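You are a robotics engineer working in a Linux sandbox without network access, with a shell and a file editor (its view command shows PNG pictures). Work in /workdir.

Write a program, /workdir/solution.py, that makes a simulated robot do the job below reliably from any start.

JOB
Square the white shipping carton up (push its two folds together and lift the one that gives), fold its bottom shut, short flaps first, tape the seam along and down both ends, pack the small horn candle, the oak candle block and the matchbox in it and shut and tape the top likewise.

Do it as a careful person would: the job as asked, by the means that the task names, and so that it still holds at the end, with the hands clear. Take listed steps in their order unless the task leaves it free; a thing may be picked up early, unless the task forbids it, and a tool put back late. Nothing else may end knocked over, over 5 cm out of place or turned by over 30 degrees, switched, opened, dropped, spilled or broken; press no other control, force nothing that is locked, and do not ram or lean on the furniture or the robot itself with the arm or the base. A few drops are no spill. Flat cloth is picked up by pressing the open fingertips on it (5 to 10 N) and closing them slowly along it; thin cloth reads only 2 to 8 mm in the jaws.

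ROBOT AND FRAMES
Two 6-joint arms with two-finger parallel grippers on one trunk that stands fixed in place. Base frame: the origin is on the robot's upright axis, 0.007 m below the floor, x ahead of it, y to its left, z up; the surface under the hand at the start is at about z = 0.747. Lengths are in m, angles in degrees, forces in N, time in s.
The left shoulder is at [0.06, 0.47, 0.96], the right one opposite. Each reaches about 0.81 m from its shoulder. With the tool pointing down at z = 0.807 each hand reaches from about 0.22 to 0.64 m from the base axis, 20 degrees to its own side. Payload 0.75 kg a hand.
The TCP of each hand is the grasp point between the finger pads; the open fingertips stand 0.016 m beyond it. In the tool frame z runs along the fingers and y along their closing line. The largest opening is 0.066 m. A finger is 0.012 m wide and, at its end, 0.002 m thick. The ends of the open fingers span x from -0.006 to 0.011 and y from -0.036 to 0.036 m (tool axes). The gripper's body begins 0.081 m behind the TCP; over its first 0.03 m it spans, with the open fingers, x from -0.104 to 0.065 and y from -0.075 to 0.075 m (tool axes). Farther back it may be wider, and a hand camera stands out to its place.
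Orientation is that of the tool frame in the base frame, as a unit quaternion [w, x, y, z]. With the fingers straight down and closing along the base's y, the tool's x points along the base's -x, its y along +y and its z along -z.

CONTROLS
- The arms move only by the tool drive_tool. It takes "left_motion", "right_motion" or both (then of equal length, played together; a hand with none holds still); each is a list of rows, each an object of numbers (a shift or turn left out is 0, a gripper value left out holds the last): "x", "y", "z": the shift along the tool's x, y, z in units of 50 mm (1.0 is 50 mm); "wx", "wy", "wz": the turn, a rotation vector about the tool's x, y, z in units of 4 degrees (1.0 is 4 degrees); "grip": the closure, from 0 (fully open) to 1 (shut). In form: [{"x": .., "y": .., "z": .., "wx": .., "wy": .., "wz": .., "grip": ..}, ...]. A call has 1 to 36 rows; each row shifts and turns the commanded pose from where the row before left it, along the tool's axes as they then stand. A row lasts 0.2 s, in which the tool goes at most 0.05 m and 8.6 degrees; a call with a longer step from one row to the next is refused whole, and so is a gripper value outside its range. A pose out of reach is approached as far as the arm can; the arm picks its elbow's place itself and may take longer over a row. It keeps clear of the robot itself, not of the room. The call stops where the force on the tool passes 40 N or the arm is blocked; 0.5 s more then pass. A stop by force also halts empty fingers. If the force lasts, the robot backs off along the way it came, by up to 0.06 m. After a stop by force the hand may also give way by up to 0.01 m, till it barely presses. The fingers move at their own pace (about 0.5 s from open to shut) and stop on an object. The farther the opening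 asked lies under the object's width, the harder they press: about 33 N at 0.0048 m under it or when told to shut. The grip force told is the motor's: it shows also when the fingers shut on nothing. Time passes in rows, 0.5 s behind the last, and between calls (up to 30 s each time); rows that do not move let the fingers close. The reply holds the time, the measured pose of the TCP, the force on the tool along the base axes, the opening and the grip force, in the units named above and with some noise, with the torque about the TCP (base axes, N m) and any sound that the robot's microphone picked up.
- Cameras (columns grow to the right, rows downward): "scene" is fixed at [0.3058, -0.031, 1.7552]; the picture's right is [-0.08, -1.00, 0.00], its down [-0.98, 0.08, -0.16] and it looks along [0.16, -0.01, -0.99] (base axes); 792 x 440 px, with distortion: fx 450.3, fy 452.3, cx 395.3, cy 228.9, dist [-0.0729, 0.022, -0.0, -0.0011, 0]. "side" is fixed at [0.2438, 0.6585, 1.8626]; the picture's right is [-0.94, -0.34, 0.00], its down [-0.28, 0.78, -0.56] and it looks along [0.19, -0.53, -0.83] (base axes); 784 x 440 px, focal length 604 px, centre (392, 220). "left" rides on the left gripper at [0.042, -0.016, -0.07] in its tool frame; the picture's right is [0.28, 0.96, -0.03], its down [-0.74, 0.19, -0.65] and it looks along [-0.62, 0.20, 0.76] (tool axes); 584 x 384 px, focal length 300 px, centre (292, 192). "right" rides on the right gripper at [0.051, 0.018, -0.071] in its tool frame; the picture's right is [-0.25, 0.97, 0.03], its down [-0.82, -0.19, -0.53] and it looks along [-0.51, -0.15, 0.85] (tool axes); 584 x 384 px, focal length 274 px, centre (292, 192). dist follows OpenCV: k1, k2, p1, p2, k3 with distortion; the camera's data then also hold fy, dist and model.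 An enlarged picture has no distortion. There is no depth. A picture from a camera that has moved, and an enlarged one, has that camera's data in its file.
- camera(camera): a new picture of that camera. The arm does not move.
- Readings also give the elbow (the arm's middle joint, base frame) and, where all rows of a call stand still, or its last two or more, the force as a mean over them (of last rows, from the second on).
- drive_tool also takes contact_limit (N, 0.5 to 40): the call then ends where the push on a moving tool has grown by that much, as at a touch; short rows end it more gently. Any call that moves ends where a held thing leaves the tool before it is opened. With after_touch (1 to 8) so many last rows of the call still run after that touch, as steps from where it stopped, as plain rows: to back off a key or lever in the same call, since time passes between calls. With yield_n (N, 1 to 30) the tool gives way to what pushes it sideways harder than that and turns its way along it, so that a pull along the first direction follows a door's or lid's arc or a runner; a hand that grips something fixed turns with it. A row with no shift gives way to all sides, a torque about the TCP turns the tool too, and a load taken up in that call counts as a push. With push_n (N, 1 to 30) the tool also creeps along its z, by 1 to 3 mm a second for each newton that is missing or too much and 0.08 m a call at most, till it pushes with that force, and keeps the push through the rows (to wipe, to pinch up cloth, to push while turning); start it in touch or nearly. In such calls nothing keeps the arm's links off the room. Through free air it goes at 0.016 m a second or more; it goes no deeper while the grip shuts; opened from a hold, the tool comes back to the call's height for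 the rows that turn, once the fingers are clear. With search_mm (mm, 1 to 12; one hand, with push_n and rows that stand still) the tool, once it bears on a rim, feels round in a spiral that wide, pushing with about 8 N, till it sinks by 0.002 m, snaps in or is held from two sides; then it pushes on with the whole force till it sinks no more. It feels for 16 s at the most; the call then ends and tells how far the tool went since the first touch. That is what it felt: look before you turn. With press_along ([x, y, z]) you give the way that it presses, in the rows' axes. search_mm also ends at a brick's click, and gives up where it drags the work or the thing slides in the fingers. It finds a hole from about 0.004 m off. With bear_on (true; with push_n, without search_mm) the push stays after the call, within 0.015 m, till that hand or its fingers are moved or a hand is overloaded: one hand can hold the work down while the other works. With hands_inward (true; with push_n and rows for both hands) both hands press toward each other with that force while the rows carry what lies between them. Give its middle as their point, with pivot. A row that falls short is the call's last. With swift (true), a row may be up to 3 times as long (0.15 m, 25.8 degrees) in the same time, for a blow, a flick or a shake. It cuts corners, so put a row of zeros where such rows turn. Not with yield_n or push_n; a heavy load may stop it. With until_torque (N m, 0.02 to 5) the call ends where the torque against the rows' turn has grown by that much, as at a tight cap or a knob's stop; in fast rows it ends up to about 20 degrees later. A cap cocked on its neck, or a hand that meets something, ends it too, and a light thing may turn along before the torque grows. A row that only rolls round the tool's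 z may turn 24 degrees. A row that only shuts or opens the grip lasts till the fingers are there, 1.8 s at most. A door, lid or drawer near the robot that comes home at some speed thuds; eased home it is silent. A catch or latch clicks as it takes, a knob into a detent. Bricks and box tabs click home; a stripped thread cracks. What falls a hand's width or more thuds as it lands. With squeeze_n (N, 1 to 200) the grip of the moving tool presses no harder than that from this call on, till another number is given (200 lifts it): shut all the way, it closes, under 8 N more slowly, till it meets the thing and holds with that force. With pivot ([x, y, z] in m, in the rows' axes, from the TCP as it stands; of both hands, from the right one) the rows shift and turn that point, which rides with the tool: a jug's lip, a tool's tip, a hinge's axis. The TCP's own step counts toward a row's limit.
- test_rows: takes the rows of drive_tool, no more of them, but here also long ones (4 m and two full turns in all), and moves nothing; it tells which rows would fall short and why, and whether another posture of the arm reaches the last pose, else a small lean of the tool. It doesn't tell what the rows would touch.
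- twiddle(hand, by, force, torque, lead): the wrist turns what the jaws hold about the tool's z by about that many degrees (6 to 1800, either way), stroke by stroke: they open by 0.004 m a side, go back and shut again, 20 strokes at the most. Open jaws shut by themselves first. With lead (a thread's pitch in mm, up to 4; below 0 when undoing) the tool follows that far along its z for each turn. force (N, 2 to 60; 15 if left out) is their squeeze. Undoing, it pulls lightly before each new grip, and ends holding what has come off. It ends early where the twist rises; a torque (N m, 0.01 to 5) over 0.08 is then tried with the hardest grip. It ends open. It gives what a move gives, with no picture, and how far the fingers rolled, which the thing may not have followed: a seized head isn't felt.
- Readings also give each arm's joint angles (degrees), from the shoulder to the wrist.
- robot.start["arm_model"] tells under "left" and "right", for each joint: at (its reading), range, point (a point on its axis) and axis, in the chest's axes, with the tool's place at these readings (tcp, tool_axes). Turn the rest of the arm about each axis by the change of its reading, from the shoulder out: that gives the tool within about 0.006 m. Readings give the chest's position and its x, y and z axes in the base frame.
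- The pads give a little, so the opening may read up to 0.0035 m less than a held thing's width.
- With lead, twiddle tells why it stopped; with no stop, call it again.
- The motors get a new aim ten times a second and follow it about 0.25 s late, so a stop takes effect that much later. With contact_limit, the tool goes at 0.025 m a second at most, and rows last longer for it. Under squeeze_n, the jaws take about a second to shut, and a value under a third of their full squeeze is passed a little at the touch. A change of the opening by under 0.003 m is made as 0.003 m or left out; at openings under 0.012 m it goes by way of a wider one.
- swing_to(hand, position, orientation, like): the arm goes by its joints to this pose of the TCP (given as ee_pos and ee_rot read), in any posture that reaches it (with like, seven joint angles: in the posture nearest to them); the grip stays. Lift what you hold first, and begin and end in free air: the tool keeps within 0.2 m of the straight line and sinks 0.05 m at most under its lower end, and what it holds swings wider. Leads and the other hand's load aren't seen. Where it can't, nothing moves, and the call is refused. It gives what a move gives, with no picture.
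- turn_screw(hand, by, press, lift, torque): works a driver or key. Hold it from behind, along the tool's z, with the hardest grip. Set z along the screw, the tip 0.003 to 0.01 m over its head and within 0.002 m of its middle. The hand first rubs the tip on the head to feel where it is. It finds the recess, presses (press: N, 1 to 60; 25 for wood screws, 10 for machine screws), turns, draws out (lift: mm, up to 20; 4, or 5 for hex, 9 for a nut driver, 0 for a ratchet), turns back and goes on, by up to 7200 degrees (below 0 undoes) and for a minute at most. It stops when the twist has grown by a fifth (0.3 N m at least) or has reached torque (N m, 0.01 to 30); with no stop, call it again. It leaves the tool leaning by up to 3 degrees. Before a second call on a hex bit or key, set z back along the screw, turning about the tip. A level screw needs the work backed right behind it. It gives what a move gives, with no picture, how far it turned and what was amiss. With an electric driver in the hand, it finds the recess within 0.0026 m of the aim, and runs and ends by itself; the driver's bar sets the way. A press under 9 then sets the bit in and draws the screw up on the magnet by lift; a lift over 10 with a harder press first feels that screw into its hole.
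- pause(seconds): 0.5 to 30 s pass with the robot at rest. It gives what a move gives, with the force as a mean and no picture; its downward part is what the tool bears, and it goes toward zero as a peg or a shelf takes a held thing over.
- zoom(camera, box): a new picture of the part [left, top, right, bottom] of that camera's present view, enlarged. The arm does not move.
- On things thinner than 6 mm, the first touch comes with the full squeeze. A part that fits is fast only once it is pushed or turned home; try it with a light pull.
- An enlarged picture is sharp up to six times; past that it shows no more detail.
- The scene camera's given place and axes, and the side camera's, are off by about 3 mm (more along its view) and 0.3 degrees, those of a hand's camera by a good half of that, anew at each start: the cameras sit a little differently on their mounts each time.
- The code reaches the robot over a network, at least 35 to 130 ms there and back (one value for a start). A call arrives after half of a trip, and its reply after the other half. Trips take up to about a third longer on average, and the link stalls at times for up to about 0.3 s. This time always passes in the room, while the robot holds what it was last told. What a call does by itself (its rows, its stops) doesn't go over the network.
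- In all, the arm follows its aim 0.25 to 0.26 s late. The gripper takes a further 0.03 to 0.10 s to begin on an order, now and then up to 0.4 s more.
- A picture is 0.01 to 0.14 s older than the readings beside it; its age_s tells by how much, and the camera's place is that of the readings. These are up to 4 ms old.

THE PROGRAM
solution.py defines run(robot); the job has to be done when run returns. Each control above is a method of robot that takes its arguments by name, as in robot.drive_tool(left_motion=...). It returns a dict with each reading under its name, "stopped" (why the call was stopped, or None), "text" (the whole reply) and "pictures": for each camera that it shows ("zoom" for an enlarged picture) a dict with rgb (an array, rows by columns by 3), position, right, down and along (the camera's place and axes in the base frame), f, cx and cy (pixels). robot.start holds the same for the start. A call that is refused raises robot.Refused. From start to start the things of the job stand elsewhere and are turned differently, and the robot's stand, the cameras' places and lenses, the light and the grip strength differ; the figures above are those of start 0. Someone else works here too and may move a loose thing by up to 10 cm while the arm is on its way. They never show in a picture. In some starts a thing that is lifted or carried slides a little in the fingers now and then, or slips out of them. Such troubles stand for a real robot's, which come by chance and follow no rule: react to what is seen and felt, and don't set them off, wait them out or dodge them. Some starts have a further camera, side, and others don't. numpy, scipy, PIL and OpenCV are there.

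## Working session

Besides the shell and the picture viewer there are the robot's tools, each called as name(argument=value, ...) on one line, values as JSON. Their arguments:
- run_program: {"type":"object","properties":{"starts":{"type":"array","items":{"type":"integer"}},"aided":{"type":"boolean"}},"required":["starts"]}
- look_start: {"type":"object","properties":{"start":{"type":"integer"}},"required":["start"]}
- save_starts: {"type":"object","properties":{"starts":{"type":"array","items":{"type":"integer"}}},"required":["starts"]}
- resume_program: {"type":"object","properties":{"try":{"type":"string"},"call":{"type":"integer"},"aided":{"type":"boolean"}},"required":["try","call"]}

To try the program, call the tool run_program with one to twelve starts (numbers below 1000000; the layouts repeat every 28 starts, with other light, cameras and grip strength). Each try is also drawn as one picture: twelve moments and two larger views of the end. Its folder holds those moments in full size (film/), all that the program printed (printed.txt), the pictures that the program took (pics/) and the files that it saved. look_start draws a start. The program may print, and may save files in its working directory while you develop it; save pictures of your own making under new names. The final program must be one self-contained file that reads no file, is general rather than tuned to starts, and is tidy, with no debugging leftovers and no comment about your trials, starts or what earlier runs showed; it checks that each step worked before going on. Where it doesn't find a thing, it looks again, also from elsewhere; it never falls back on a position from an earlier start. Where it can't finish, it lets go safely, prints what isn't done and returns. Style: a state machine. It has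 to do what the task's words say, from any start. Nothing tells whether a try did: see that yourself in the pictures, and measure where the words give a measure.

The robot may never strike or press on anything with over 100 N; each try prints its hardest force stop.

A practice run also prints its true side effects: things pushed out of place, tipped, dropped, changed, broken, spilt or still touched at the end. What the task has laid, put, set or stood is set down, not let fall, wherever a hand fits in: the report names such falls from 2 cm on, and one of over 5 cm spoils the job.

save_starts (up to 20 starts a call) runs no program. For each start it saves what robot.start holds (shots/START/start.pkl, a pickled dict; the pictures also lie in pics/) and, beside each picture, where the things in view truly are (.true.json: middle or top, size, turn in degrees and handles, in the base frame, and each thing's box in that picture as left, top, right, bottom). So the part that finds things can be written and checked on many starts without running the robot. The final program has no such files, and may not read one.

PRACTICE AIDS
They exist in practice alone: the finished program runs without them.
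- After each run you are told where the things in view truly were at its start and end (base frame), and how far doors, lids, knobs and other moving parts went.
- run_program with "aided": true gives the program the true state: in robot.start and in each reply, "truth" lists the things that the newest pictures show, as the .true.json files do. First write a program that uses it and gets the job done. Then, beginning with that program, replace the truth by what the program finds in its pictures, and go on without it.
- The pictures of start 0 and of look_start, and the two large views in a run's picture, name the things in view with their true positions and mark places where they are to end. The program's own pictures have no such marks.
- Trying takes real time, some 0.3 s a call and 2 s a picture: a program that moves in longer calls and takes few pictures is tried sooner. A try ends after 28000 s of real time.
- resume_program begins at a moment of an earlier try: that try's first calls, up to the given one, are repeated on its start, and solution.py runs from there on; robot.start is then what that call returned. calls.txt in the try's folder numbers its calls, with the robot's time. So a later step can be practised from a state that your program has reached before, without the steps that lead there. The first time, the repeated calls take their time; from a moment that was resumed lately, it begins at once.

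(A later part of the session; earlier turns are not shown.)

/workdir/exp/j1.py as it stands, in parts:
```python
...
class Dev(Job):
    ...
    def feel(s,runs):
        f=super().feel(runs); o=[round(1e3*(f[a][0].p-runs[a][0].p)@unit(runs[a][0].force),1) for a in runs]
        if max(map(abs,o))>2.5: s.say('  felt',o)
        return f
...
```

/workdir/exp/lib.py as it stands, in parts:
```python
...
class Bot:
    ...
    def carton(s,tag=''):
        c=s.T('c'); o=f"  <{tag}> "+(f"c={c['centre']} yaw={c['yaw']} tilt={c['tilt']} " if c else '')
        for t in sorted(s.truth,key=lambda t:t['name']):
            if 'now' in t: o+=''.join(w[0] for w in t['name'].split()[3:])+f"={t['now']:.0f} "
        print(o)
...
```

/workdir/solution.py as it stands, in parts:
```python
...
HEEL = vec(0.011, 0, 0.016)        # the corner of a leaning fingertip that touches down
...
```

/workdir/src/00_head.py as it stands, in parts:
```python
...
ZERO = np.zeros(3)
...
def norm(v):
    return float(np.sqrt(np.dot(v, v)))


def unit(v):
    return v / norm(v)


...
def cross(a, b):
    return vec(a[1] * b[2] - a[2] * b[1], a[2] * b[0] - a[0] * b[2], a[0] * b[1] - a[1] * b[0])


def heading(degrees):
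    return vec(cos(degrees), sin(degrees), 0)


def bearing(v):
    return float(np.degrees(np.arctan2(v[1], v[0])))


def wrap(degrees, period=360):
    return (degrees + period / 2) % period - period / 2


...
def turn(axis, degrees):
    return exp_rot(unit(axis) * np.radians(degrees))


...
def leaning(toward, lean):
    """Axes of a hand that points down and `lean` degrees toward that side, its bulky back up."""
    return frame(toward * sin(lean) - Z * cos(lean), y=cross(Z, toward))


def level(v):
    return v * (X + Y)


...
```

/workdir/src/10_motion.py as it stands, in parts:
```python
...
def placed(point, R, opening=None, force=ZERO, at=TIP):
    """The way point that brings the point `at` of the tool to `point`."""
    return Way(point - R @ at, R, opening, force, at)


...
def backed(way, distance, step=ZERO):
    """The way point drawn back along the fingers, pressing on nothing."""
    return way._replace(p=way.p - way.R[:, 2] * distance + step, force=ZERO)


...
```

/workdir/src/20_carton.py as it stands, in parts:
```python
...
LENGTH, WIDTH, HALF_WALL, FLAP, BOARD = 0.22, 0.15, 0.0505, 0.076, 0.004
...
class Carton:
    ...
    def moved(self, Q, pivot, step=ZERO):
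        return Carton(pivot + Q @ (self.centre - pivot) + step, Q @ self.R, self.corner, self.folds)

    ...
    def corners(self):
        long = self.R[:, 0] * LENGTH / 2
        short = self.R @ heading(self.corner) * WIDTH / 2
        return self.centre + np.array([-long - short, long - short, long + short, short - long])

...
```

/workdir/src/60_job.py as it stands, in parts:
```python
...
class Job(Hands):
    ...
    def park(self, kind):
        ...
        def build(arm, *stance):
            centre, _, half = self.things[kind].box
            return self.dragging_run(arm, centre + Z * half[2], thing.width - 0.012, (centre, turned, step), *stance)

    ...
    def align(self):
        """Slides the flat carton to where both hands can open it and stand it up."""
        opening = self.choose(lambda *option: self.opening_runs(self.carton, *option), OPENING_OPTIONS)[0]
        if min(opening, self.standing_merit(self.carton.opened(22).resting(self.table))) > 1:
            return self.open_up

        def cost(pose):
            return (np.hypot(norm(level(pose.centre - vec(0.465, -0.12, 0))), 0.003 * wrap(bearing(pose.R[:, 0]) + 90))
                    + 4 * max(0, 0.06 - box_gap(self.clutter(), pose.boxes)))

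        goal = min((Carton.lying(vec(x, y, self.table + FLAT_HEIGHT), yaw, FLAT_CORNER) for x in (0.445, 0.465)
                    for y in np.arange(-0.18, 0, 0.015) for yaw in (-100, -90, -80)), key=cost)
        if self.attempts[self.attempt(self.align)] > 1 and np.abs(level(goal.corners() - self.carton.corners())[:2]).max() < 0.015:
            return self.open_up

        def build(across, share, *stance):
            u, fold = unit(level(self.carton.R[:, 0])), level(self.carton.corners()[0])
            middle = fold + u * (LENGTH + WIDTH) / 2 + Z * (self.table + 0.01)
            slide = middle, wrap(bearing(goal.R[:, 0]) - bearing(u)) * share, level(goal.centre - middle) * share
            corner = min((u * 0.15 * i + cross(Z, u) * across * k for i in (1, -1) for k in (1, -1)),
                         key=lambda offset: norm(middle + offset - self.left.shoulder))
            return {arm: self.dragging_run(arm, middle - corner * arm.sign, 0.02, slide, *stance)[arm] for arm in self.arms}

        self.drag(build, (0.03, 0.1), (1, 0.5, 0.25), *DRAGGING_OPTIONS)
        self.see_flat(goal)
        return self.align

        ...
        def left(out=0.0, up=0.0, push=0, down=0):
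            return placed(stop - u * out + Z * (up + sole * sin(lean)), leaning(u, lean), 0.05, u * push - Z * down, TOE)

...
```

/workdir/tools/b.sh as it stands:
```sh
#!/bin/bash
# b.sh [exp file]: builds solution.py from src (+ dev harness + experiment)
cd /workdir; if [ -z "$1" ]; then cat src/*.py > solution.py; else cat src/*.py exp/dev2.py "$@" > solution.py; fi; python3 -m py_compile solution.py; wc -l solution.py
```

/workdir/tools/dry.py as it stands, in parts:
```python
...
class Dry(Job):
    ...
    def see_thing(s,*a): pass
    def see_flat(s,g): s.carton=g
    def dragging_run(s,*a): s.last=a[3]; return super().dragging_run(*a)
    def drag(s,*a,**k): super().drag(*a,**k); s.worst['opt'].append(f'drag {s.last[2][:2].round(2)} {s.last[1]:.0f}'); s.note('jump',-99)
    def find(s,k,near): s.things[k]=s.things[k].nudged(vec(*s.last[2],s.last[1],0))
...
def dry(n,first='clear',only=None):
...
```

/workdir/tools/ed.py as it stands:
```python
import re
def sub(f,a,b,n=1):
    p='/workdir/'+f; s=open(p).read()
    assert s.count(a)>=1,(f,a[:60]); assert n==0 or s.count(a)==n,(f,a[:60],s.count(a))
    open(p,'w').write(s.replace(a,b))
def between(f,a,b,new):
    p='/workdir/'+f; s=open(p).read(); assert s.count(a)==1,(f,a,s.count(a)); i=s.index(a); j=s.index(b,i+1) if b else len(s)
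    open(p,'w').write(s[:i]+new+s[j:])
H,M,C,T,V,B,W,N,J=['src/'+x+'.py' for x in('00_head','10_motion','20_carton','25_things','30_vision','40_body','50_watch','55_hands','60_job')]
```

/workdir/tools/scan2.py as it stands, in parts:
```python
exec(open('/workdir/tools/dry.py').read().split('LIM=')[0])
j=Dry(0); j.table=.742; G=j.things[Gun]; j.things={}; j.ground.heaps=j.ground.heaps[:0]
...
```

```bash
cd /workdir && python3 - <<'E'
exec(open('tools/ed.py').read())
between(N,"    def dragging_run(","    def drag(",'''    def dragging_run(self, arm, track, turned, opening, lean, aside):
        """The fingertips press on a thing and slide it over the table, along a track of points."""
        toward = bearing(track[0] - arm.shoulder) + aside * arm.sign
        slid = [placed(point, leaning(heading(toward + by), lean), opening, -Z * 6, HEEL)
                for point, by in zip(track, np.linspace(0, turned, len(track)))]
        return {arm: [backed(slid[0], 0, Z * 0.085), backed(slid[0], 0, Z * 0.025), *slid,
                      backed(slid[-1], 0), backed(slid[-1], 0, Z * 0.085)]}

''')
sub(J,"return self.dragging_run(arm, centre + Z * half[2], thing.width - 0.012, (centre, turned, step), *stance)","return self.dragging_run(arm, centre + Z * half[2] + np.linspace(ZERO, step, 3), turned, thing.width - 0.012, *stance)")
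between(J,"        def build(across, share","        self.see_flat(goal)",'''        def build(share, across, *stance):
            u, fold = unit(level(self.carton.R[:, 0])), level(self.carton.corners()[0])
            middle = fold + u * (LENGTH + WIDTH) / 2 + Z * (self.table + 0.01)
            turned, step = wrap(bearing(goal.R[:, 0]) - bearing(u)), level(goal.centre - middle)

            def track(offset):
                return [middle + step * t + turn(Z, turned * t) @ offset for t in np.linspace(0, share, 5)]

            corner = min((u * 0.15 * i + cross(Z, u) * across * k for i in (1, -1) for k in (1, -1)),
                         key=lambda offset: norm(track(offset)[2] - self.left.shoulder))
            return {arm: self.dragging_run(arm, track(-corner * arm.sign), 0, 0.016, *stance)[arm] for arm in self.arms}

        self.drag(build, (1, 0.6, 0.3), (0.03, 0.1), *DRAGGING_OPTIONS)
''')
sub('tools/dry.py',"    def see_flat(s,g): s.carton=g\n","    def see_flat(s,g): k=s.option[0]; c=s.carton; s.carton=c.moved(turn(Z,k*wrap(bearing(g.R[:,0])-bearing(c.R[:,0]))),c.centre,k*level(g.centre-c.centre))\n")
sub('tools/dry.py',"s.last=a[3]; return","s.last=0,a[2],a[1][-1]-a[1][0]; return")
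sub('exp/j1.py',"o=[round(1e3*(f[a][0].p-runs[a][0].p)@unit(runs[a][0].force),1) for a in runs]","o=[round(1e3*float((f[a][0].p-runs[a][0].p)@unit(runs[a][0].force)),1) for a in runs]")
sub('exp/j1.py',"max(map(abs,o))>2.5","max(map(abs,o))>3.5")
E
for n in 5 10 17 27 12; do python3 tools/dry.py $n | grep -oE "(align|open_up|stand_up|[a-z_]+ FAIL)[^|]*" | tr '\n' '|'; echo; done; echo "carton probe" > exp/aid.txt; tools/b.sh exp/j1.py; python3 tools/smoke.py 3
```

```text
align {jump: -99} [(4, 1, 0.1, 45, -20), drag [0.11 0.17] 0] |align {}  |open_up {} [(2, -0.015)] |stand_up {} [(5, 25, 0)] |
align {jump: -99} [(5, 1, 0.1, 38, -20), drag [-0.08  0.1 ] 0] |align {}  |open_up {} [(5, 0)] |stand_up {} [(5, 25, 0)] |
align {jump: -99} [(4, 1, 0.1, 30, -20), drag [-0.26 -0.01] 0] |align {}  |open_up {} [(5, 0)] |stand_up {} [(5, 25, 0)] |
align {jump: -99} [(4, 1, 0.1, 45, -20), drag [0.01 0.18] 0] |align {}  |open_up {} [(5, 0)] |stand_up {} [(5, 25, 0)] |
align {jump: -99} [(5, 1, 0.03, 30, 40), drag [0.16 0.11] 0] |align {}  |open_up {} [(5, 0)] |stand_up {} [(5, 25, 0)] |
2324 solution.py
75 lines
702 t1064   felt [15.0]
705 t1069   felt [15.0]
722 t1101  see [405 -85 798] y-40 th88 [90 90 90 90 90 90 90 90] 0.90/300 
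722 t1101 finish
724 t1106 END
```

```bash
cd /workdir && grep -h "  see " runs/051_start117/log.txt runs/051_start121/log.txt | sed -E 's/ t[0-9]+  see \[[^]]*\] y-?[0-9]+ th[0-9]+ \[[^]]*\]//; s/  +/ /g' | paste - - ; echo "probe" > exp/aid.txt; tools/b.sh exp/j1.py
```

```text
121 0.82/209 d[ 1 -1 0] r[0 0 0] c-0 f[ 0 0 -1 -1]	137 0.78/214 d[ 0 -1 0] r[0 0 0] c-0 f[ 1 0 -1 -1]
158 0.74/216 d[ 0 -1 0] r[0 0 0] c-0 f[ 0 1 -1 0]	173 0.75/113 d[-2 4 1] r[1 0 0] c-1 f[ 3 0 4 -1]
183 0.73/230 d[0 0 1] r[1 0 0] c-0 f[ 2 0 -1 0]	207 0.72/210 d[ 0 -1 0] r[0 0 0] c-1 f[ 2 1 -1 0]
226 0.70/248 d[0 0 0] r[0 0 0] c-0 f[1 1 0 1]	245 0.63/274 d[-1 1 0] r[1 0 0] c1 f[ 1 -1 -1 0]
265 0.59/256 d[0 0 0] r[0 0 0] c0 f[1 0 0 0]	332 0.43/269 d[0 0 0] r[0 0 0] c0 f[0 0 0 0]
362 0.70/185 d[0 0 1] r[0 0 0] c-0 f[1 0 1 2]	388 0.70/214 d[1 0 0] r[0 0 0] c-0 f[0 0 1 1]
411 0.72/192 d[1 0 0] r[0 0 0] c0 f[0 0 0 0]	435 0.71/203 d[ 1 -1 0] r[0 0 0] c0 f[ 0 1 0 -1]
447 0.73/154 d[ 1 -1 1] r[0 0 0] c0 f[0 0 0 1]	464 0.72/162 d[0 0 1] r[0 0 0] c0 f[1 1 0 1]
482 0.71/155 d[ 1 -1 1] r[0 0 0] c0 f[1 0 0 1]	494 0.65/205 d[ 1 -1 0] r[ 0 -1 0] c0 f[0 1 0 0]
514 0.63/232 d[1 0 0] r[0 0 0] c0 f[0 1 0 0]	538 0.63/254 d[0 0 1] r[0 0 0] c0 f[0 1 1 0]
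557 0.52/236 d[ 0 -1 1] r[0 0 0] c0 f[ 1 0 1 -1]	623 0.38/250 d[ 0 -1 1] r[ 0 0 -1] c-0 f[0 0 0 0]
120 0.79/257 d[ 0 -1 -1] r[0 0 0] c-0 f[0 1 0 0]	136 0.72/157 d[0 0 0] r[0 0 0] c-0 f[ 0 -2 1 1]
146 0.72/281 d[ 0 -1 0] r[0 0 0] c-0 f[0 0 0 0]	169 0.73/268 d[0 0 0] r[0 0 0] c-0 f[0 0 0 1]
188 0.69/308 d[0 0 0] r[0 0 0] c-0 f[0 0 1 0]	207 0.68/294 d[0 0 0] r[0 0 0] c0 f[0 0 0 0]
226 0.59/273 d[ 0 -1 0] r[0 0 0] c0 f[0 1 1 1]	295 0.39/312 d[1 1 0] r[0 0 0] c0 f[0 0 0 0]
365 0.40/314 d[1 0 0] r[0 0 0] c0 f[0 0 0 0]	396 0.70/219 d[ 0 -1 0] r[0 0 0] c-0 f[0 1 1 1]
422 0.71/257 d[ 0 -1 0] r[0 0 0] c0 f[0 1 1 0]	445 0.70/240 d[ 0 -1 0] r[0 0 0] c0 f[1 0 0 0]
468 0.70/229 d[ 0 -1 0] r[0 0 0] c0 f[1 1 0 0]	482 0.78/129 d[-1 -1 -1] r[0 0 0] c-0 f[0 0 0 1]
504 0.74/104 d[ 0 -1 0] r[0 0 0] c-0 f[0 0 0 1]	519 0.69/227 d[ 0 -1 0] r[0 0 0] c0 f[1 1 0 0]
548 0.70/227 d[ 0 -1 0] r[0 0 0] c-0 f[1 1 0 0]	577 0.69/229 d[ 0 -1 0] r[0 0 0] c-0 f[1 1 0 0]
2324 solution.py
```

run_program(starts=[114,115,117,120,129,139], aided=true)

```text
start 114: the program ran to its end; ended at 1109 s after 713 calls; force stops 0; side effects: none; picture: runs/053_start114/film.png
truly, at the start (base frame, m): white shipping carton middle [0.461, 0.027, 0.739], turned -88.0 degrees; small horn candle middle [0.392, 0.221, 0.75], turned 119.0 degrees; white shipping carton inside top [0.417, 0.026, 0.815], turned -88.0 degrees; oak candle block middle [0.59, 0.253, 0.756], turned 78.0 degrees; matchbox middle [0.576, 0.166, 0.747], turned 165.0 degrees; white shipping carton back bottom flap middle [0.377, -0.126, 0.748], turned to 0.0 degrees (shut 90.0, open 0.0); folded blue t-shirt middle [0.436, 0.414, 0.768], turned -83.0 degrees; white shipping carton front bottom flap middle [0.372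, 0.024, 0.739], turned to 0.0 degrees (shut 90.0, open 0.0); white shipping carton left bottom flap middle [0.375, 0.059, 0.745], turned to 0.0 degrees (shut 90.0, open 0.0); white shipping carton back wall middle [0.466, -0.123, 0.748], turned to 178.0 degrees (shut 90.0, open 0.0); folded blue t-shirt middle [0.446, 0.419, 0.747], turned -86.0 degrees; white shipping carton left wall middle [0.46, 0.062, 0.745], turned to 2.0 degrees (shut 90.0, open 0.0); white shipping carton back top flap middle [0.554, -0.12, 0.748], turned to 0.0 degrees (shut 90.0, open 0.0); white shipping carton front top flap middle [0.55, 0.03, 0.739], turned to 0.0 degrees (shut 90.0, open 0.0); white shipping carton left top flap middle [0.545, 0.065, 0.745], turned to 0.0 degrees (shut 90.0, open 0.0); white shipping carton right top flap middle [0.552, -0.155, 0.741], turned to -0.0 degrees (shut 90.0, open 0.0)
truly, at the end (base frame, m): white shipping carton middle [0.457, -0.03, 0.789], turned -41.0 degrees; small horn candle middle [0.379, -0.088, 0.755], turned 44.0 degrees; white shipping carton inside top [0.407, -0.088, 0.745], turned -41.0 degrees; oak candle block middle [0.419, -0.055, 0.762], turned 138.0 degrees; matchbox middle [0.478, -0.095, 0.755], turned 142.0 degrees; folded blue t-shirt middle [0.436, 0.414, 0.768], turned -83.0 degrees; folded blue t-shirt middle [0.446, 0.419, 0.747], turned -86.0 degrees; red tape gun middle [0.539, -0.307, 0.766], turned -11.0 degrees; white shipping carton right top flap middle [0.464, -0.139, 0.836], turned to 90.4 degrees (shut 90.0, open 0.0); white shipping carton back top flap middle [0.387, -0.121, 0.84], turned to 90.3 degrees (shut 90.0, open 0.0); white shipping carton back wall middle [0.362, -0.15, 0.789], turned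 to 92.6 degrees (shut 90.0, open 0.0); white shipping carton right wall middle [0.494, -0.163, 0.789], turned to 87.4 degrees (shut 90.0, open 0.0); white shipping carton front top flap middle [0.432, -0.059, 0.84], turned to 90.3 degrees (shut 90.0, open 0.0); white shipping carton back bottom flap middle [0.387, -0.121, 0.739], turned to 90.0 degrees (shut 90.0, open 0.0); blue t-shirt middle [0.713, 0.432, 0.769], its own corners (two of the hem, then the upper outer ends) [[0.791, 0.445, 0.738], [0.72, 0.429, 0.738], [0.654, 0.525, 0.738], [0.775, 0.362, 0.738]], the middle of its top edge [0.627, 0.446, 0.742], 20% lying open; white shipping carton left top flap middle [0.355, -0.041, 0.836], turned to 90.5 degrees (shut 90.0, open 0.0)
truly, parts that move: white shipping carton back bottom flap turns from 90 (shut) to 0 (open) degrees: 0 at the start, -7.2 to 90.3 on the way, 90 at the end; white shipping carton front bottom flap turns from 90 (shut) to 0 (open) degrees: 0 at the start, -0.1 to 90.3 on the way, 90 at the end; white shipping carton left bottom flap turns from 90 (shut) to 0 (open) degrees: 0 at the start, -0.5 to 148.5 on the way, 89.7 at the end; white shipping carton back wall turns from 90 (shut) to 0 (open) degrees: 178 at the start, 45 to 178 on the way, 92.6 at the end; white shipping carton left wall turns from 90 (shut) to 0 (open) degrees: 2 at the start, 2 to 135 on the way, 87.4 at the end; white shipping carton back top flap turns from 90 (shut) to 0 (open) degrees: 0 at the start, -42.4 to 90.3 on the way, 90.3 at the end; white shipping carton front top flap turns from 90 (shut) to 0 (open) degrees: 0 at the start, -41.4 to 90.3 on the way, 90.3 at the end; white shipping carton left top flap turns from 90 (shut) to 0 (open) degrees: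 0 at the start, -43.4 to 149 on the way, 90.5 at the end

start 115: the program ran to its end; ended at 778 s after 494 calls; force stops 0; side effects: none; picture: runs/053_start115/film.png
truly, at the start (base frame, m): white shipping carton middle [0.401, -0.091, 0.747], turned -67.0 degrees; small horn candle middle [0.372, 0.076, 0.759], turned 115.0 degrees; white shipping carton inside top [0.36, -0.109, 0.824], turned -67.0 degrees; oak candle block middle [0.522, 0.054, 0.764], turned -68.0 degrees; matchbox middle [0.597, -0.052, 0.757], turned 46.0 degrees; white shipping carton left wall middle [0.388, -0.059, 0.754], turned to 2.0 degrees (shut 90.0, open 0.0); white shipping carton left top flap middle [0.466, -0.026, 0.754], turned to 0.0 degrees (shut 90.0, open 0.0); white shipping carton left bottom flap middle [0.309, -0.092, 0.754], turned to 0.0 degrees (shut 90.0, open 0.0); folded blue t-shirt middle [0.405, 0.274, 0.777], turned -85.0 degrees; white shipping carton front top flap middle [0.483, -0.057, 0.747], turned to 0.0 degrees (shut 90.0, open 0.0); white shipping carton back bottom flap middle [0.377, -0.264, 0.757], turned to 0.0 degrees (shut 90.0, open 0.0); folded blue t-shirt middle [0.414, 0.279, 0.756], turned -88.0 degrees; white shipping carton front bottom flap middle [0.319, -0.126, 0.747], turned to 0.0 degrees (shut 90.0, open 0.0); white shipping carton back wall middle [0.459, -0.23, 0.757], turned to 178.0 degrees (shut 90.0, open 0.0); white shipping carton back top flap middle [0.541, -0.196, 0.757], turned to 0.0 degrees (shut 90.0, open 0.0); blue t-shirt middle [0.682, 0.283, 0.777], its own corners (two of the hem, then the upper outer ends) [[0.76, 0.293, 0.747], [0.689, 0.28, 0.747], [0.626, 0.378, 0.747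], [0.741, 0.21, 0.747]], the middle of its top edge [0.597, 0.3, 0.751], 20% lying open
truly, at the end (base frame, m): white shipping carton middle [0.367, -0.153, 0.872], turned -59.0 degrees; small horn candle middle [0.46, 0.574, 0.759], turned 90.0 degrees; white shipping carton inside top [0.433, -0.114, 0.917], turned -59.0 degrees; oak candle block middle [0.496, 0.683, 0.764], turned -90.0 degrees; matchbox middle [0.642, 0.513, 0.757], turned -3.0 degrees; white shipping carton left bottom flap middle [0.396, -0.054, 0.919], turned to 90.1 degrees (shut 90.0, open 0.0); white shipping carton front bottom flap middle [0.4, -0.133, 0.923], turned to 90.3 degrees (shut 90.0, open 0.0); white shipping carton left wall middle [0.378, -0.02, 0.872], turned to 87.4 degrees (shut 90.0, open 0.0); white shipping carton right bottom flap middle [0.474, -0.179, 0.919], turned to 90.1 degrees (shut 90.0, open 0.0); white shipping carton back bottom flap middle [0.47, -0.1, 0.923], turned to 90.3 degrees (shut 90.0, open 0.0); white shipping carton left top flap middle [0.379, -0.021, 0.787], turned to 1.4 degrees (shut 90.0, open 0.0); white shipping carton right wall middle [0.492, -0.213, 0.872], turned to 87.4 degrees (shut 90.0, open 0.0); white shipping carton back wall middle [0.503, -0.08, 0.872], turned to 92.6 degrees (shut 90.0, open 0.0); white shipping carton front top flap middle [0.367, -0.153, 0.783], turned to -0.6 degrees (shut 90.0, open 0.0); white shipping carton back top flap middle [0.502, -0.081, 0.783], turned to 1.1 degrees (shut 90.0, open 0.0); folded blue t-shirt middle [0.405, 0.274, 0.777], turned -85.0 degrees
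truly, parts that move: white shipping carton left wall turns from 90 (shut) to 0 (open) degrees: 2 at the start, 2 to 135 on the way, 87.4 at the end; white shipping carton left top flap turns from 90 (shut) to 0 (open) degrees: 0 at the start, -0.4 to 3.4 on the way, 1.4 at the end; white shipping carton left bottom flap turns from 90 (shut) to 0 (open) degrees: 0 at the start, -5.8 to 149 on the way, 90.1 at the end; white shipping carton front top flap turns from 90 (shut) to 0 (open) degrees: 0 at the start, -4.1 to 2.5 on the way, -0.6 at the end; white shipping carton back bottom flap turns from 90 (shut) to 0 (open) degrees: 0 at the start, -6.5 to 90.3 on the way, 90.3 at the end; white shipping carton front bottom flap turns from 90 (shut) to 0 (open) degrees: 0 at the start, -4.5 to 90.3 on the way, 90.3 at the end; white shipping carton back wall turns from 90 (shut) to 0 (open) degrees: 178 at the start, 45 to 178 on the way, 92.6 at the end; white shipping carton back top flap turns from 90 (shut) to 0 (open) degrees: 0 at the start, -0.2 to 9.5 on the way, 1.1 at the end

start 117: the program ran to its end; ended at 1254 s after 800 calls; force stops 0; side effects: none; picture: runs/053_start117/film.png
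truly, at the start (base frame, m): white shipping carton middle [0.432, -0.222, 0.74], turned -107.0 degrees; small horn candle middle [0.349, 0.006, 0.752], turned 110.0 degrees; white shipping carton inside top [0.389, -0.209, 0.817], turned -107.0 degrees; oak candle block middle [0.508, -0.013, 0.757], turned 51.0 degrees; matchbox middle [0.592, -0.078, 0.75], turned 90.0 degrees; white shipping carton back wall middle [0.387, -0.365, 0.749], turned to 178.0 degrees (shut 90.0, open 0.0); white shipping carton back top flap middle [0.471, -0.392, 0.749], turned to 0.0 degrees (shut 90.0, open 0.0); white shipping carton back bottom flap middle [0.302, -0.338, 0.749], turned to 0.0 degrees (shut 90.0, open 0.0); white shipping carton right bottom flap middle [0.295, -0.373, 0.743], turned to -0.0 degrees (shut 90.0, open 0.0); white shipping carton front top flap middle [0.517, -0.249, 0.74], turned to 0.0 degrees (shut 90.0, open 0.0); white shipping carton left wall middle [0.442, -0.189, 0.746], turned to 2.0 degrees (shut 90.0, open 0.0); white shipping carton front bottom flap middle [0.347, -0.195, 0.74], turned to 0.0 degrees (shut 90.0, open 0.0); white shipping carton left top flap middle [0.523, -0.214, 0.746], turned to 0.0 degrees (shut 90.0, open 0.0); white shipping carton left bottom flap middle [0.361, -0.163, 0.746], turned to 0.0 degrees (shut 90.0, open 0.0); red tape gun middle [0.42, -0.58, 0.767], turned -36.0 degrees; carton leaflet middle [0.726, -0.339, 0.871], turned -98.0 degrees
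truly, at the end (base frame, m): white shipping carton middle [0.453, -0.029, 0.791], turned -40.0 degrees; small horn candle middle [0.376, -0.095, 0.763], turned 57.0 degrees; white shipping carton inside top [0.404, -0.088, 0.746], turned -40.0 degrees; oak candle block middle [0.418, -0.057, 0.763], turned -38.0 degrees; matchbox middle [0.48, -0.095, 0.757], turned -39.0 degrees; white shipping carton back top flap middle [0.376, -0.13, 0.868], turned to 44.5 degrees (shut 90.0, open 0.0); folded blue t-shirt middle [0.424, 0.188, 0.769], turned -95.0 degrees; white shipping carton right top flap middle [0.461, -0.139, 0.837], turned to 90.3 degrees (shut 90.0, open 0.0); red tape gun middle [0.434, -0.605, 0.767], turned -47.0 degrees; folded blue t-shirt middle [0.434, 0.191, 0.748], turned -97.0 degrees; white shipping carton right wall middle [0.491, -0.162, 0.791], turned to 87.4 degrees (shut 90.0, open 0.0); white shipping carton back wall middle [0.359, -0.15, 0.791], turned to 92.6 degrees (shut 90.0, open 0.0); carton leaflet middle [0.726, -0.339, 0.871], turned -98.0 degrees; white shipping carton front top flap middle [0.434, -0.052, 0.864], turned to 53.3 degrees (shut 90.0, open 0.0); white shipping carton right bottom flap middle [0.461, -0.139, 0.744], turned to 89.7 degrees (shut 90.0, open 0.0); white shipping carton back bottom flap middle [0.384, -0.121, 0.74], turned to 90.0 degrees (shut 90.0, open 0.0)
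truly, parts that move: white shipping carton back wall turns from 90 (shut) to 0 (open) degrees: 178 at the start, 45 to 178 on the way, 92.6 at the end; white shipping carton back top flap turns from 90 (shut) to 0 (open) degrees: 0 at the start, -40 to 90.4 on the way, 44.5 at the end; white shipping carton back bottom flap turns from 90 (shut) to 0 (open) degrees: 0 at the start, -6.7 to 90.3 on the way, 90 at the end; white shipping carton right bottom flap turns from 90 (shut) to 0 (open) degrees: -0 at the start, -0 to 149.5 on the way, 89.7 at the end; white shipping carton front top flap turns from 90 (shut) to 0 (open) degrees: 0 at the start, -38.9 to 90.3 on the way, 53.3 at the end; white shipping carton left wall turns from 90 (shut) to 0 (open) degrees: 2 at the start, 2 to 135 on the way, 87.4 at the end; white shipping carton front bottom flap turns from 90 (shut) to 0 (open) degrees: 0 at the start, -4.2 to 90.3 on the way, 90 at the end; white shipping carton left top flap turns from 90 (shut) to 0 (open) degrees: 0 at the start, -42.3 to 145.2 on the way, 88.8 at the end

start 120: the program ran to its end; ended at 875 s after 560 calls; force stops 0; side effects: none; picture: runs/053_start120/film.png
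truly, at the start (base frame, m): white shipping carton middle [0.45, -0.018, 0.737], turned -100.0 degrees; small horn candle middle [0.33, 0.202, 0.748], turned 118.0 degrees; white shipping carton inside top [0.406, -0.01, 0.814], turned -100.0 degrees; oak candle block middle [0.478, 0.188, 0.753], turned -82.0 degrees; matchbox middle [0.685, 0.206, 0.746], turned 58.0 degrees; white shipping carton left bottom flap middle [0.373, 0.031, 0.743], turned to 0.0 degrees (shut 90.0, open 0.0); folded blue t-shirt middle [0.4, 0.404, 0.766], turned -88.0 degrees; white shipping carton left wall middle [0.456, 0.016, 0.743], turned to 2.0 degrees (shut 90.0, open 0.0); white shipping carton front bottom flap middle [0.363, -0.002, 0.737], turned to 0.0 degrees (shut 90.0, open 0.0); folded blue t-shirt middle [0.41, 0.408, 0.745], turned -90.0 degrees; white shipping carton back bottom flap middle [0.336, -0.15, 0.746], turned to 0.0 degrees (shut 90.0, open 0.0); white shipping carton left top flap middle [0.54, 0.002, 0.743], turned to 0.0 degrees (shut 90.0, open 0.0); white shipping carton back wall middle [0.424, -0.166, 0.746], turned to 178.0 degrees (shut 90.0, open 0.0); white shipping carton front top flap middle [0.538, -0.034, 0.737], turned to 0.0 degrees (shut 90.0, open 0.0); white shipping carton back top flap middle [0.511, -0.181, 0.746], turned to 0.0 degrees (shut 90.0, open 0.0); blue t-shirt middle [0.677, 0.4, 0.767], its own corners (two of the hem, then the upper outer ends) [[0.756, 0.406, 0.737], [0.684, 0.396, 0.736], [0.626, 0.497, 0.736], [0.733, 0.324, 0.736]], the middle of its top edge [0.593, 0.421, 0.74], 20% lying open
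truly, at the end (base frame, m): white shipping carton middle [0.397, -0.002, 0.787], turned -16.0 degrees; small horn candle middle [0.459, 0.638, 0.748], turned 88.0 degrees; white shipping carton inside top [0.376, -0.075, 0.743], turned -16.0 degrees; oak candle block middle [0.644, 0.618, 0.753], turned -91.0 degrees; matchbox middle [0.568, 0.722, 0.746], turned 15.0 degrees; white shipping carton left top flap middle [0.276, -0.047, 0.872], turned to 6.4 degrees (shut 90.0, open 0.0); white shipping carton back top flap middle [0.361, -0.152, 0.876], turned to -1.3 degrees (shut 90.0, open 0.0); white shipping carton front top flap middle [0.397, -0.002, 0.876], turned to 0.3 degrees (shut 90.0, open 0.0); white shipping carton left wall middle [0.272, -0.046, 0.787], turned to 87.4 degrees (shut 90.0, open 0.0); white shipping carton back wall middle [0.362, -0.151, 0.787], turned to 92.6 degrees (shut 90.0, open 0.0); white shipping carton right top flap middle [0.487, -0.107, 0.872], turned to 0.1 degrees (shut 90.0, open 0.0); white shipping carton left bottom flap middle [0.309, -0.055, 0.741], turned to 89.9 degrees (shut 90.0, open 0.0); white shipping carton back bottom flap middle [0.372, -0.114, 0.737], turned to 90.2 degrees (shut 90.0, open 0.0); white shipping carton right wall middle [0.487, -0.107, 0.787], turned to 87.4 degrees (shut 90.0, open 0.0); white shipping carton front bottom flap middle [0.387, -0.038, 0.737], turned to 90.2 degrees (shut 90.0, open 0.0); white shipping carton right bottom flap middle [0.45, -0.098, 0.741], turned to 89.9 degrees (shut 90.0, open 0.0)
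truly, parts that move: white shipping carton left bottom flap turns from 90 (shut) to 0 (open) degrees: 0 at the start, -1.2 to 148.5 on the way, 89.9 at the end; white shipping carton left wall turns from 90 (shut) to 0 (open) degrees: 2 at the start, 2 to 135 on the way, 87.4 at the end; white shipping carton front bottom flap turns from 90 (shut) to 0 (open) degrees: 0 at the start, -0.7 to 90.3 on the way, 90.2 at the end; white shipping carton back bottom flap turns from 90 (shut) to 0 (open) degrees: 0 at the start, -7.3 to 90.3 on the way, 90.2 at the end; white shipping carton left top flap turns from 90 (shut) to 0 (open) degrees: 0 at the start, -0.5 to 20.3 on the way, 6.4 at the end; white shipping carton back wall turns from 90 (shut) to 0 (open) degrees: 178 at the start, 45 to 178 on the way, 92.6 at the end; white shipping carton front top flap turns from 90 (shut) to 0 (open) degrees: 0 at the start, -1 to 2.2 on the way, 0.3 at the end; white shipping carton back top flap turns from 90 (shut) to 0 (open) degrees: 0 at the start, -2.2 to 4.8 on the way, -1.3 at the end

start 129: the program ran to its end; ended at 697 s after 440 calls; force stops 0; side effects: none; picture: runs/053_start129/film.png
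truly, at the start (base frame, m): small horn candle middle [0.458, 0.003, 0.753], turned 132.0 degrees; white shipping carton inside top [0.398, -0.223, 0.818], turned 7.0 degrees; oak candle block middle [0.392, 0.144, 0.757], turned -20.0 degrees; matchbox middle [0.588, 0.098, 0.751], turned 36.0 degrees; white shipping carton left wall middle [0.358, -0.183, 0.748], turned to 2.0 degrees (shut 90.0, open 0.0); white shipping carton left bottom flap middle [0.368, -0.267, 0.748], turned to 0.0 degrees (shut 90.0, open 0.0); white shipping carton front bottom flap middle [0.404, -0.266, 0.741], turned to -0.0 degrees (shut 90.0, open 0.0); white shipping carton left top flap middle [0.348, -0.098, 0.748], turned to 0.0 degrees (shut 90.0, open 0.0); white shipping carton front top flap middle [0.382, -0.09, 0.741], turned to -0.0 degrees (shut 90.0, open 0.0); white shipping carton back wall middle [0.542, -0.16, 0.75], turned to 178.0 degrees (shut 90.0, open 0.0); white shipping carton back bottom flap middle [0.553, -0.248, 0.75], turned to 0.0 degrees (shut 90.0, open 0.0); red tape gun middle [0.465, -0.411, 0.768], turned -7.0 degrees; white shipping carton back top flap middle [0.531, -0.072, 0.75], turned to 0.0 degrees (shut 90.0, open 0.0); folded blue t-shirt middle [0.452, 0.291, 0.771], turned -92.0 degrees; white shipping carton right top flap middle [0.566, -0.071, 0.744], turned to -0.0 degrees (shut 90.0, open 0.0); folded blue t-shirt middle [0.462, 0.295, 0.749], turned -95.0 degrees
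truly, at the end (base frame, m): white shipping carton middle [0.371, -0.148, 0.866], turned -63.0 degrees; small horn candle middle [0.466, 0.582, 0.753], turned 72.0 degrees; white shipping carton inside top [0.439, -0.112, 0.91], turned -63.0 degrees; oak candle block middle [0.499, 0.681, 0.757], turned -90.0 degrees; matchbox middle [0.626, 0.514, 0.751], turned 10.0 degrees; white shipping carton left bottom flap middle [0.406, -0.05, 0.913], turned to 90.1 degrees (shut 90.0, open 0.0); white shipping carton front bottom flap middle [0.405, -0.13, 0.916], turned to 90.3 degrees (shut 90.0, open 0.0); white shipping carton left wall middle [0.39, -0.016, 0.866], turned to 87.4 degrees (shut 90.0, open 0.0); white shipping carton right bottom flap middle [0.476, -0.18, 0.913], turned to 90.1 degrees (shut 90.0, open 0.0); white shipping carton back bottom flap middle [0.477, -0.1, 0.916], turned to 90.2 degrees (shut 90.0, open 0.0); white shipping carton right wall middle [0.492, -0.215, 0.866], turned to 87.4 degrees (shut 90.0, open 0.0); white shipping carton back wall middle [0.511, -0.083, 0.866], turned to 92.6 degrees (shut 90.0, open 0.0); white shipping carton left top flap middle [0.39, -0.017, 0.781], turned to 1.4 degrees (shut 90.0, open 0.0); white shipping carton front top flap middle [0.371, -0.148, 0.777], turned to -0.1 degrees (shut 90.0, open 0.0); white shipping carton right top flap middle [0.492, -0.215, 0.781], turned to -0.0 degrees (shut 90.0, open 0.0); white shipping carton back top flap middle [0.51, -0.083, 0.777], turned to 0.8 degrees (shut 90.0, open 0.0)
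truly, parts that move: white shipping carton left wall turns from 90 (shut) to 0 (open) degrees: 2 at the start, 2 to 135 on the way, 87.4 at the end; white shipping carton left bottom flap turns from 90 (shut) to 0 (open) degrees: 0 at the start, -1.8 to 148.1 on the way, 90.1 at the end; white shipping carton front bottom flap turns from 90 (shut) to 0 (open) degrees: -0 at the start, -1.5 to 90.3 on the way, 90.3 at the end; white shipping carton left top flap turns from 90 (shut) to 0 (open) degrees: 0 at the start, -0.4 to 2.5 on the way, 1.4 at the end; white shipping carton front top flap turns from 90 (shut) to 0 (open) degrees: -0 at the start, -6.4 to 2.1 on the way, -0.1 at the end; white shipping carton back wall turns from 90 (shut) to 0 (open) degrees: 178 at the start, 45 to 178 on the way, 92.6 at the end; white shipping carton back bottom flap turns from 90 (shut) to 0 (open) degrees: 0 at the start, -6.7 to 90.3 on the way, 90.2 at the end; white shipping carton back top flap turns from 90 (shut) to 0 (open) degrees: 0 at the start, -0.1 to 4 on the way, 0.8 at the end

start 139: the program ran to its end; ended at 434 s after 335 calls; force stops 0; side effects: none; picture: runs/053_start139/film.png
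truly, at the start (base frame, m): white shipping carton middle [0.51, -0.206, 0.747], turned -104.0 degrees; small horn candle middle [0.335, -0.006, 0.759], turned 93.0 degrees; white shipping carton inside top [0.467, -0.196, 0.824], turned -104.0 degrees; oak candle block middle [0.512, -0.02, 0.764], turned 62.0 degrees; matchbox middle [0.618, -0.061, 0.756], turned 133.0 degrees; folded blue t-shirt middle [0.408, 0.186, 0.776], turned -96.0 degrees; folded blue t-shirt middle [0.419, 0.189, 0.755], turned -98.0 degrees; white shipping carton left bottom flap middle [0.436, -0.152, 0.753], turned to 0.0 degrees (shut 90.0, open 0.0); white shipping carton back bottom flap middle [0.388, -0.331, 0.756], turned to 0.0 degrees (shut 90.0, open 0.0); white shipping carton back wall middle [0.475, -0.352, 0.756], turned to 178.0 degrees (shut 90.0, open 0.0); white shipping carton front bottom flap middle [0.424, -0.185, 0.747], turned to -0.0 degrees (shut 90.0, open 0.0); white shipping carton left wall middle [0.518, -0.172, 0.753], turned to 2.0 degrees (shut 90.0, open 0.0); white shipping carton back top flap middle [0.561, -0.373, 0.756], turned to 0.0 degrees (shut 90.0, open 0.0); red tape gun middle [0.366, -0.597, 0.774], turned 32.0 degrees; blue t-shirt middle [0.682, 0.144, 0.777], its own corners (two of the hem, then the upper outer ends) [[0.761, 0.139, 0.747], [0.689, 0.139, 0.747], [0.645, 0.248, 0.746], [0.727, 0.061, 0.746]], the middle of its top edge [0.602, 0.176, 0.75], 20% lying open; white shipping carton front top flap middle [0.596, -0.227, 0.747], turned to -0.0 degrees (shut 90.0, open 0.0)
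truly, at the end (base frame, m): white shipping carton middle [0.51, -0.206, 0.747], turned -104.0 degrees; small horn candle middle [0.469, 0.581, 0.759], turned 63.0 degrees; white shipping carton inside top [0.467, -0.196, 0.824], turned -104.0 degrees; oak candle block middle [0.435, 0.449, 0.764], turned -1.0 degrees; matchbox middle [0.618, -0.061, 0.756], turned 133.0 degrees; white shipping carton left wall middle [0.518, -0.172, 0.753], turned to 2.0 degrees (shut 90.0, open 0.0); white shipping carton left bottom flap middle [0.436, -0.152, 0.753], turned to 0.0 degrees (shut 90.0, open 0.0); folded blue t-shirt middle [0.408, 0.186, 0.776], turned -96.0 degrees; white shipping carton left top flap middle [0.601, -0.192, 0.753], turned to 0.0 degrees (shut 90.0, open 0.0); white shipping carton front bottom flap middle [0.424, -0.185, 0.747], turned to -0.0 degrees (shut 90.0, open 0.0); folded blue t-shirt middle [0.419, 0.189, 0.755], turned -98.0 degrees; white shipping carton front top flap middle [0.596, -0.227, 0.747], turned to -0.0 degrees (shut 90.0, open 0.0); blue t-shirt middle [0.682, 0.144, 0.777], its own corners (two of the hem, then the upper outer ends) [[0.761, 0.139, 0.747], [0.689, 0.139, 0.747], [0.645, 0.248, 0.746], [0.727, 0.061, 0.746]], the middle of its top edge [0.602, 0.176, 0.75], 20% lying open; white shipping carton back wall middle [0.475, -0.352, 0.756], turned to 178.0 degrees (shut 90.0, open 0.0); white shipping carton back bottom flap middle [0.388, -0.331, 0.756], turned to 0.0 degrees (shut 90.0, open 0.0); carton leaflet middle [0.782, -0.217, 0.878], turned -99.0 degrees
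truly, parts that move: white shipping carton left bottom flap turns from 90 (shut) to 0 (open) degrees: 0 at the start, 0 to 0 on the way, 0 at the end; white shipping carton back bottom flap turns from 90 (shut) to 0 (open) degrees: 0 at the start, 0 to 0 on the way, 0 at the end; white shipping carton back wall turns from 90 (shut) to 0 (open) degrees: 178 at the start, 178 to 178 on the way, 178 at the end; white shipping carton front bottom flap turns from 90 (shut) to 0 (open) degrees: -0 at the start, -0 to -0 on the way, -0 at the end; white shipping carton left wall turns from 90 (shut) to 0 (open) degrees: 2 at the start, 2 to 2 on the way, 2 at the end; white shipping carton back top flap turns from 90 (shut) to 0 (open) degrees: 0 at the start, 0 to 0 on the way, 0 at the end; white shipping carton front top flap turns from 90 (shut) to 0 (open) degrees: -0 at the start, -0 to -0 on the way, -0 at the end; white shipping carton left top flap turns from 90 (shut) to 0 (open) degrees: 0 at the start, 0 to 0 on the way, 0 at the end
```

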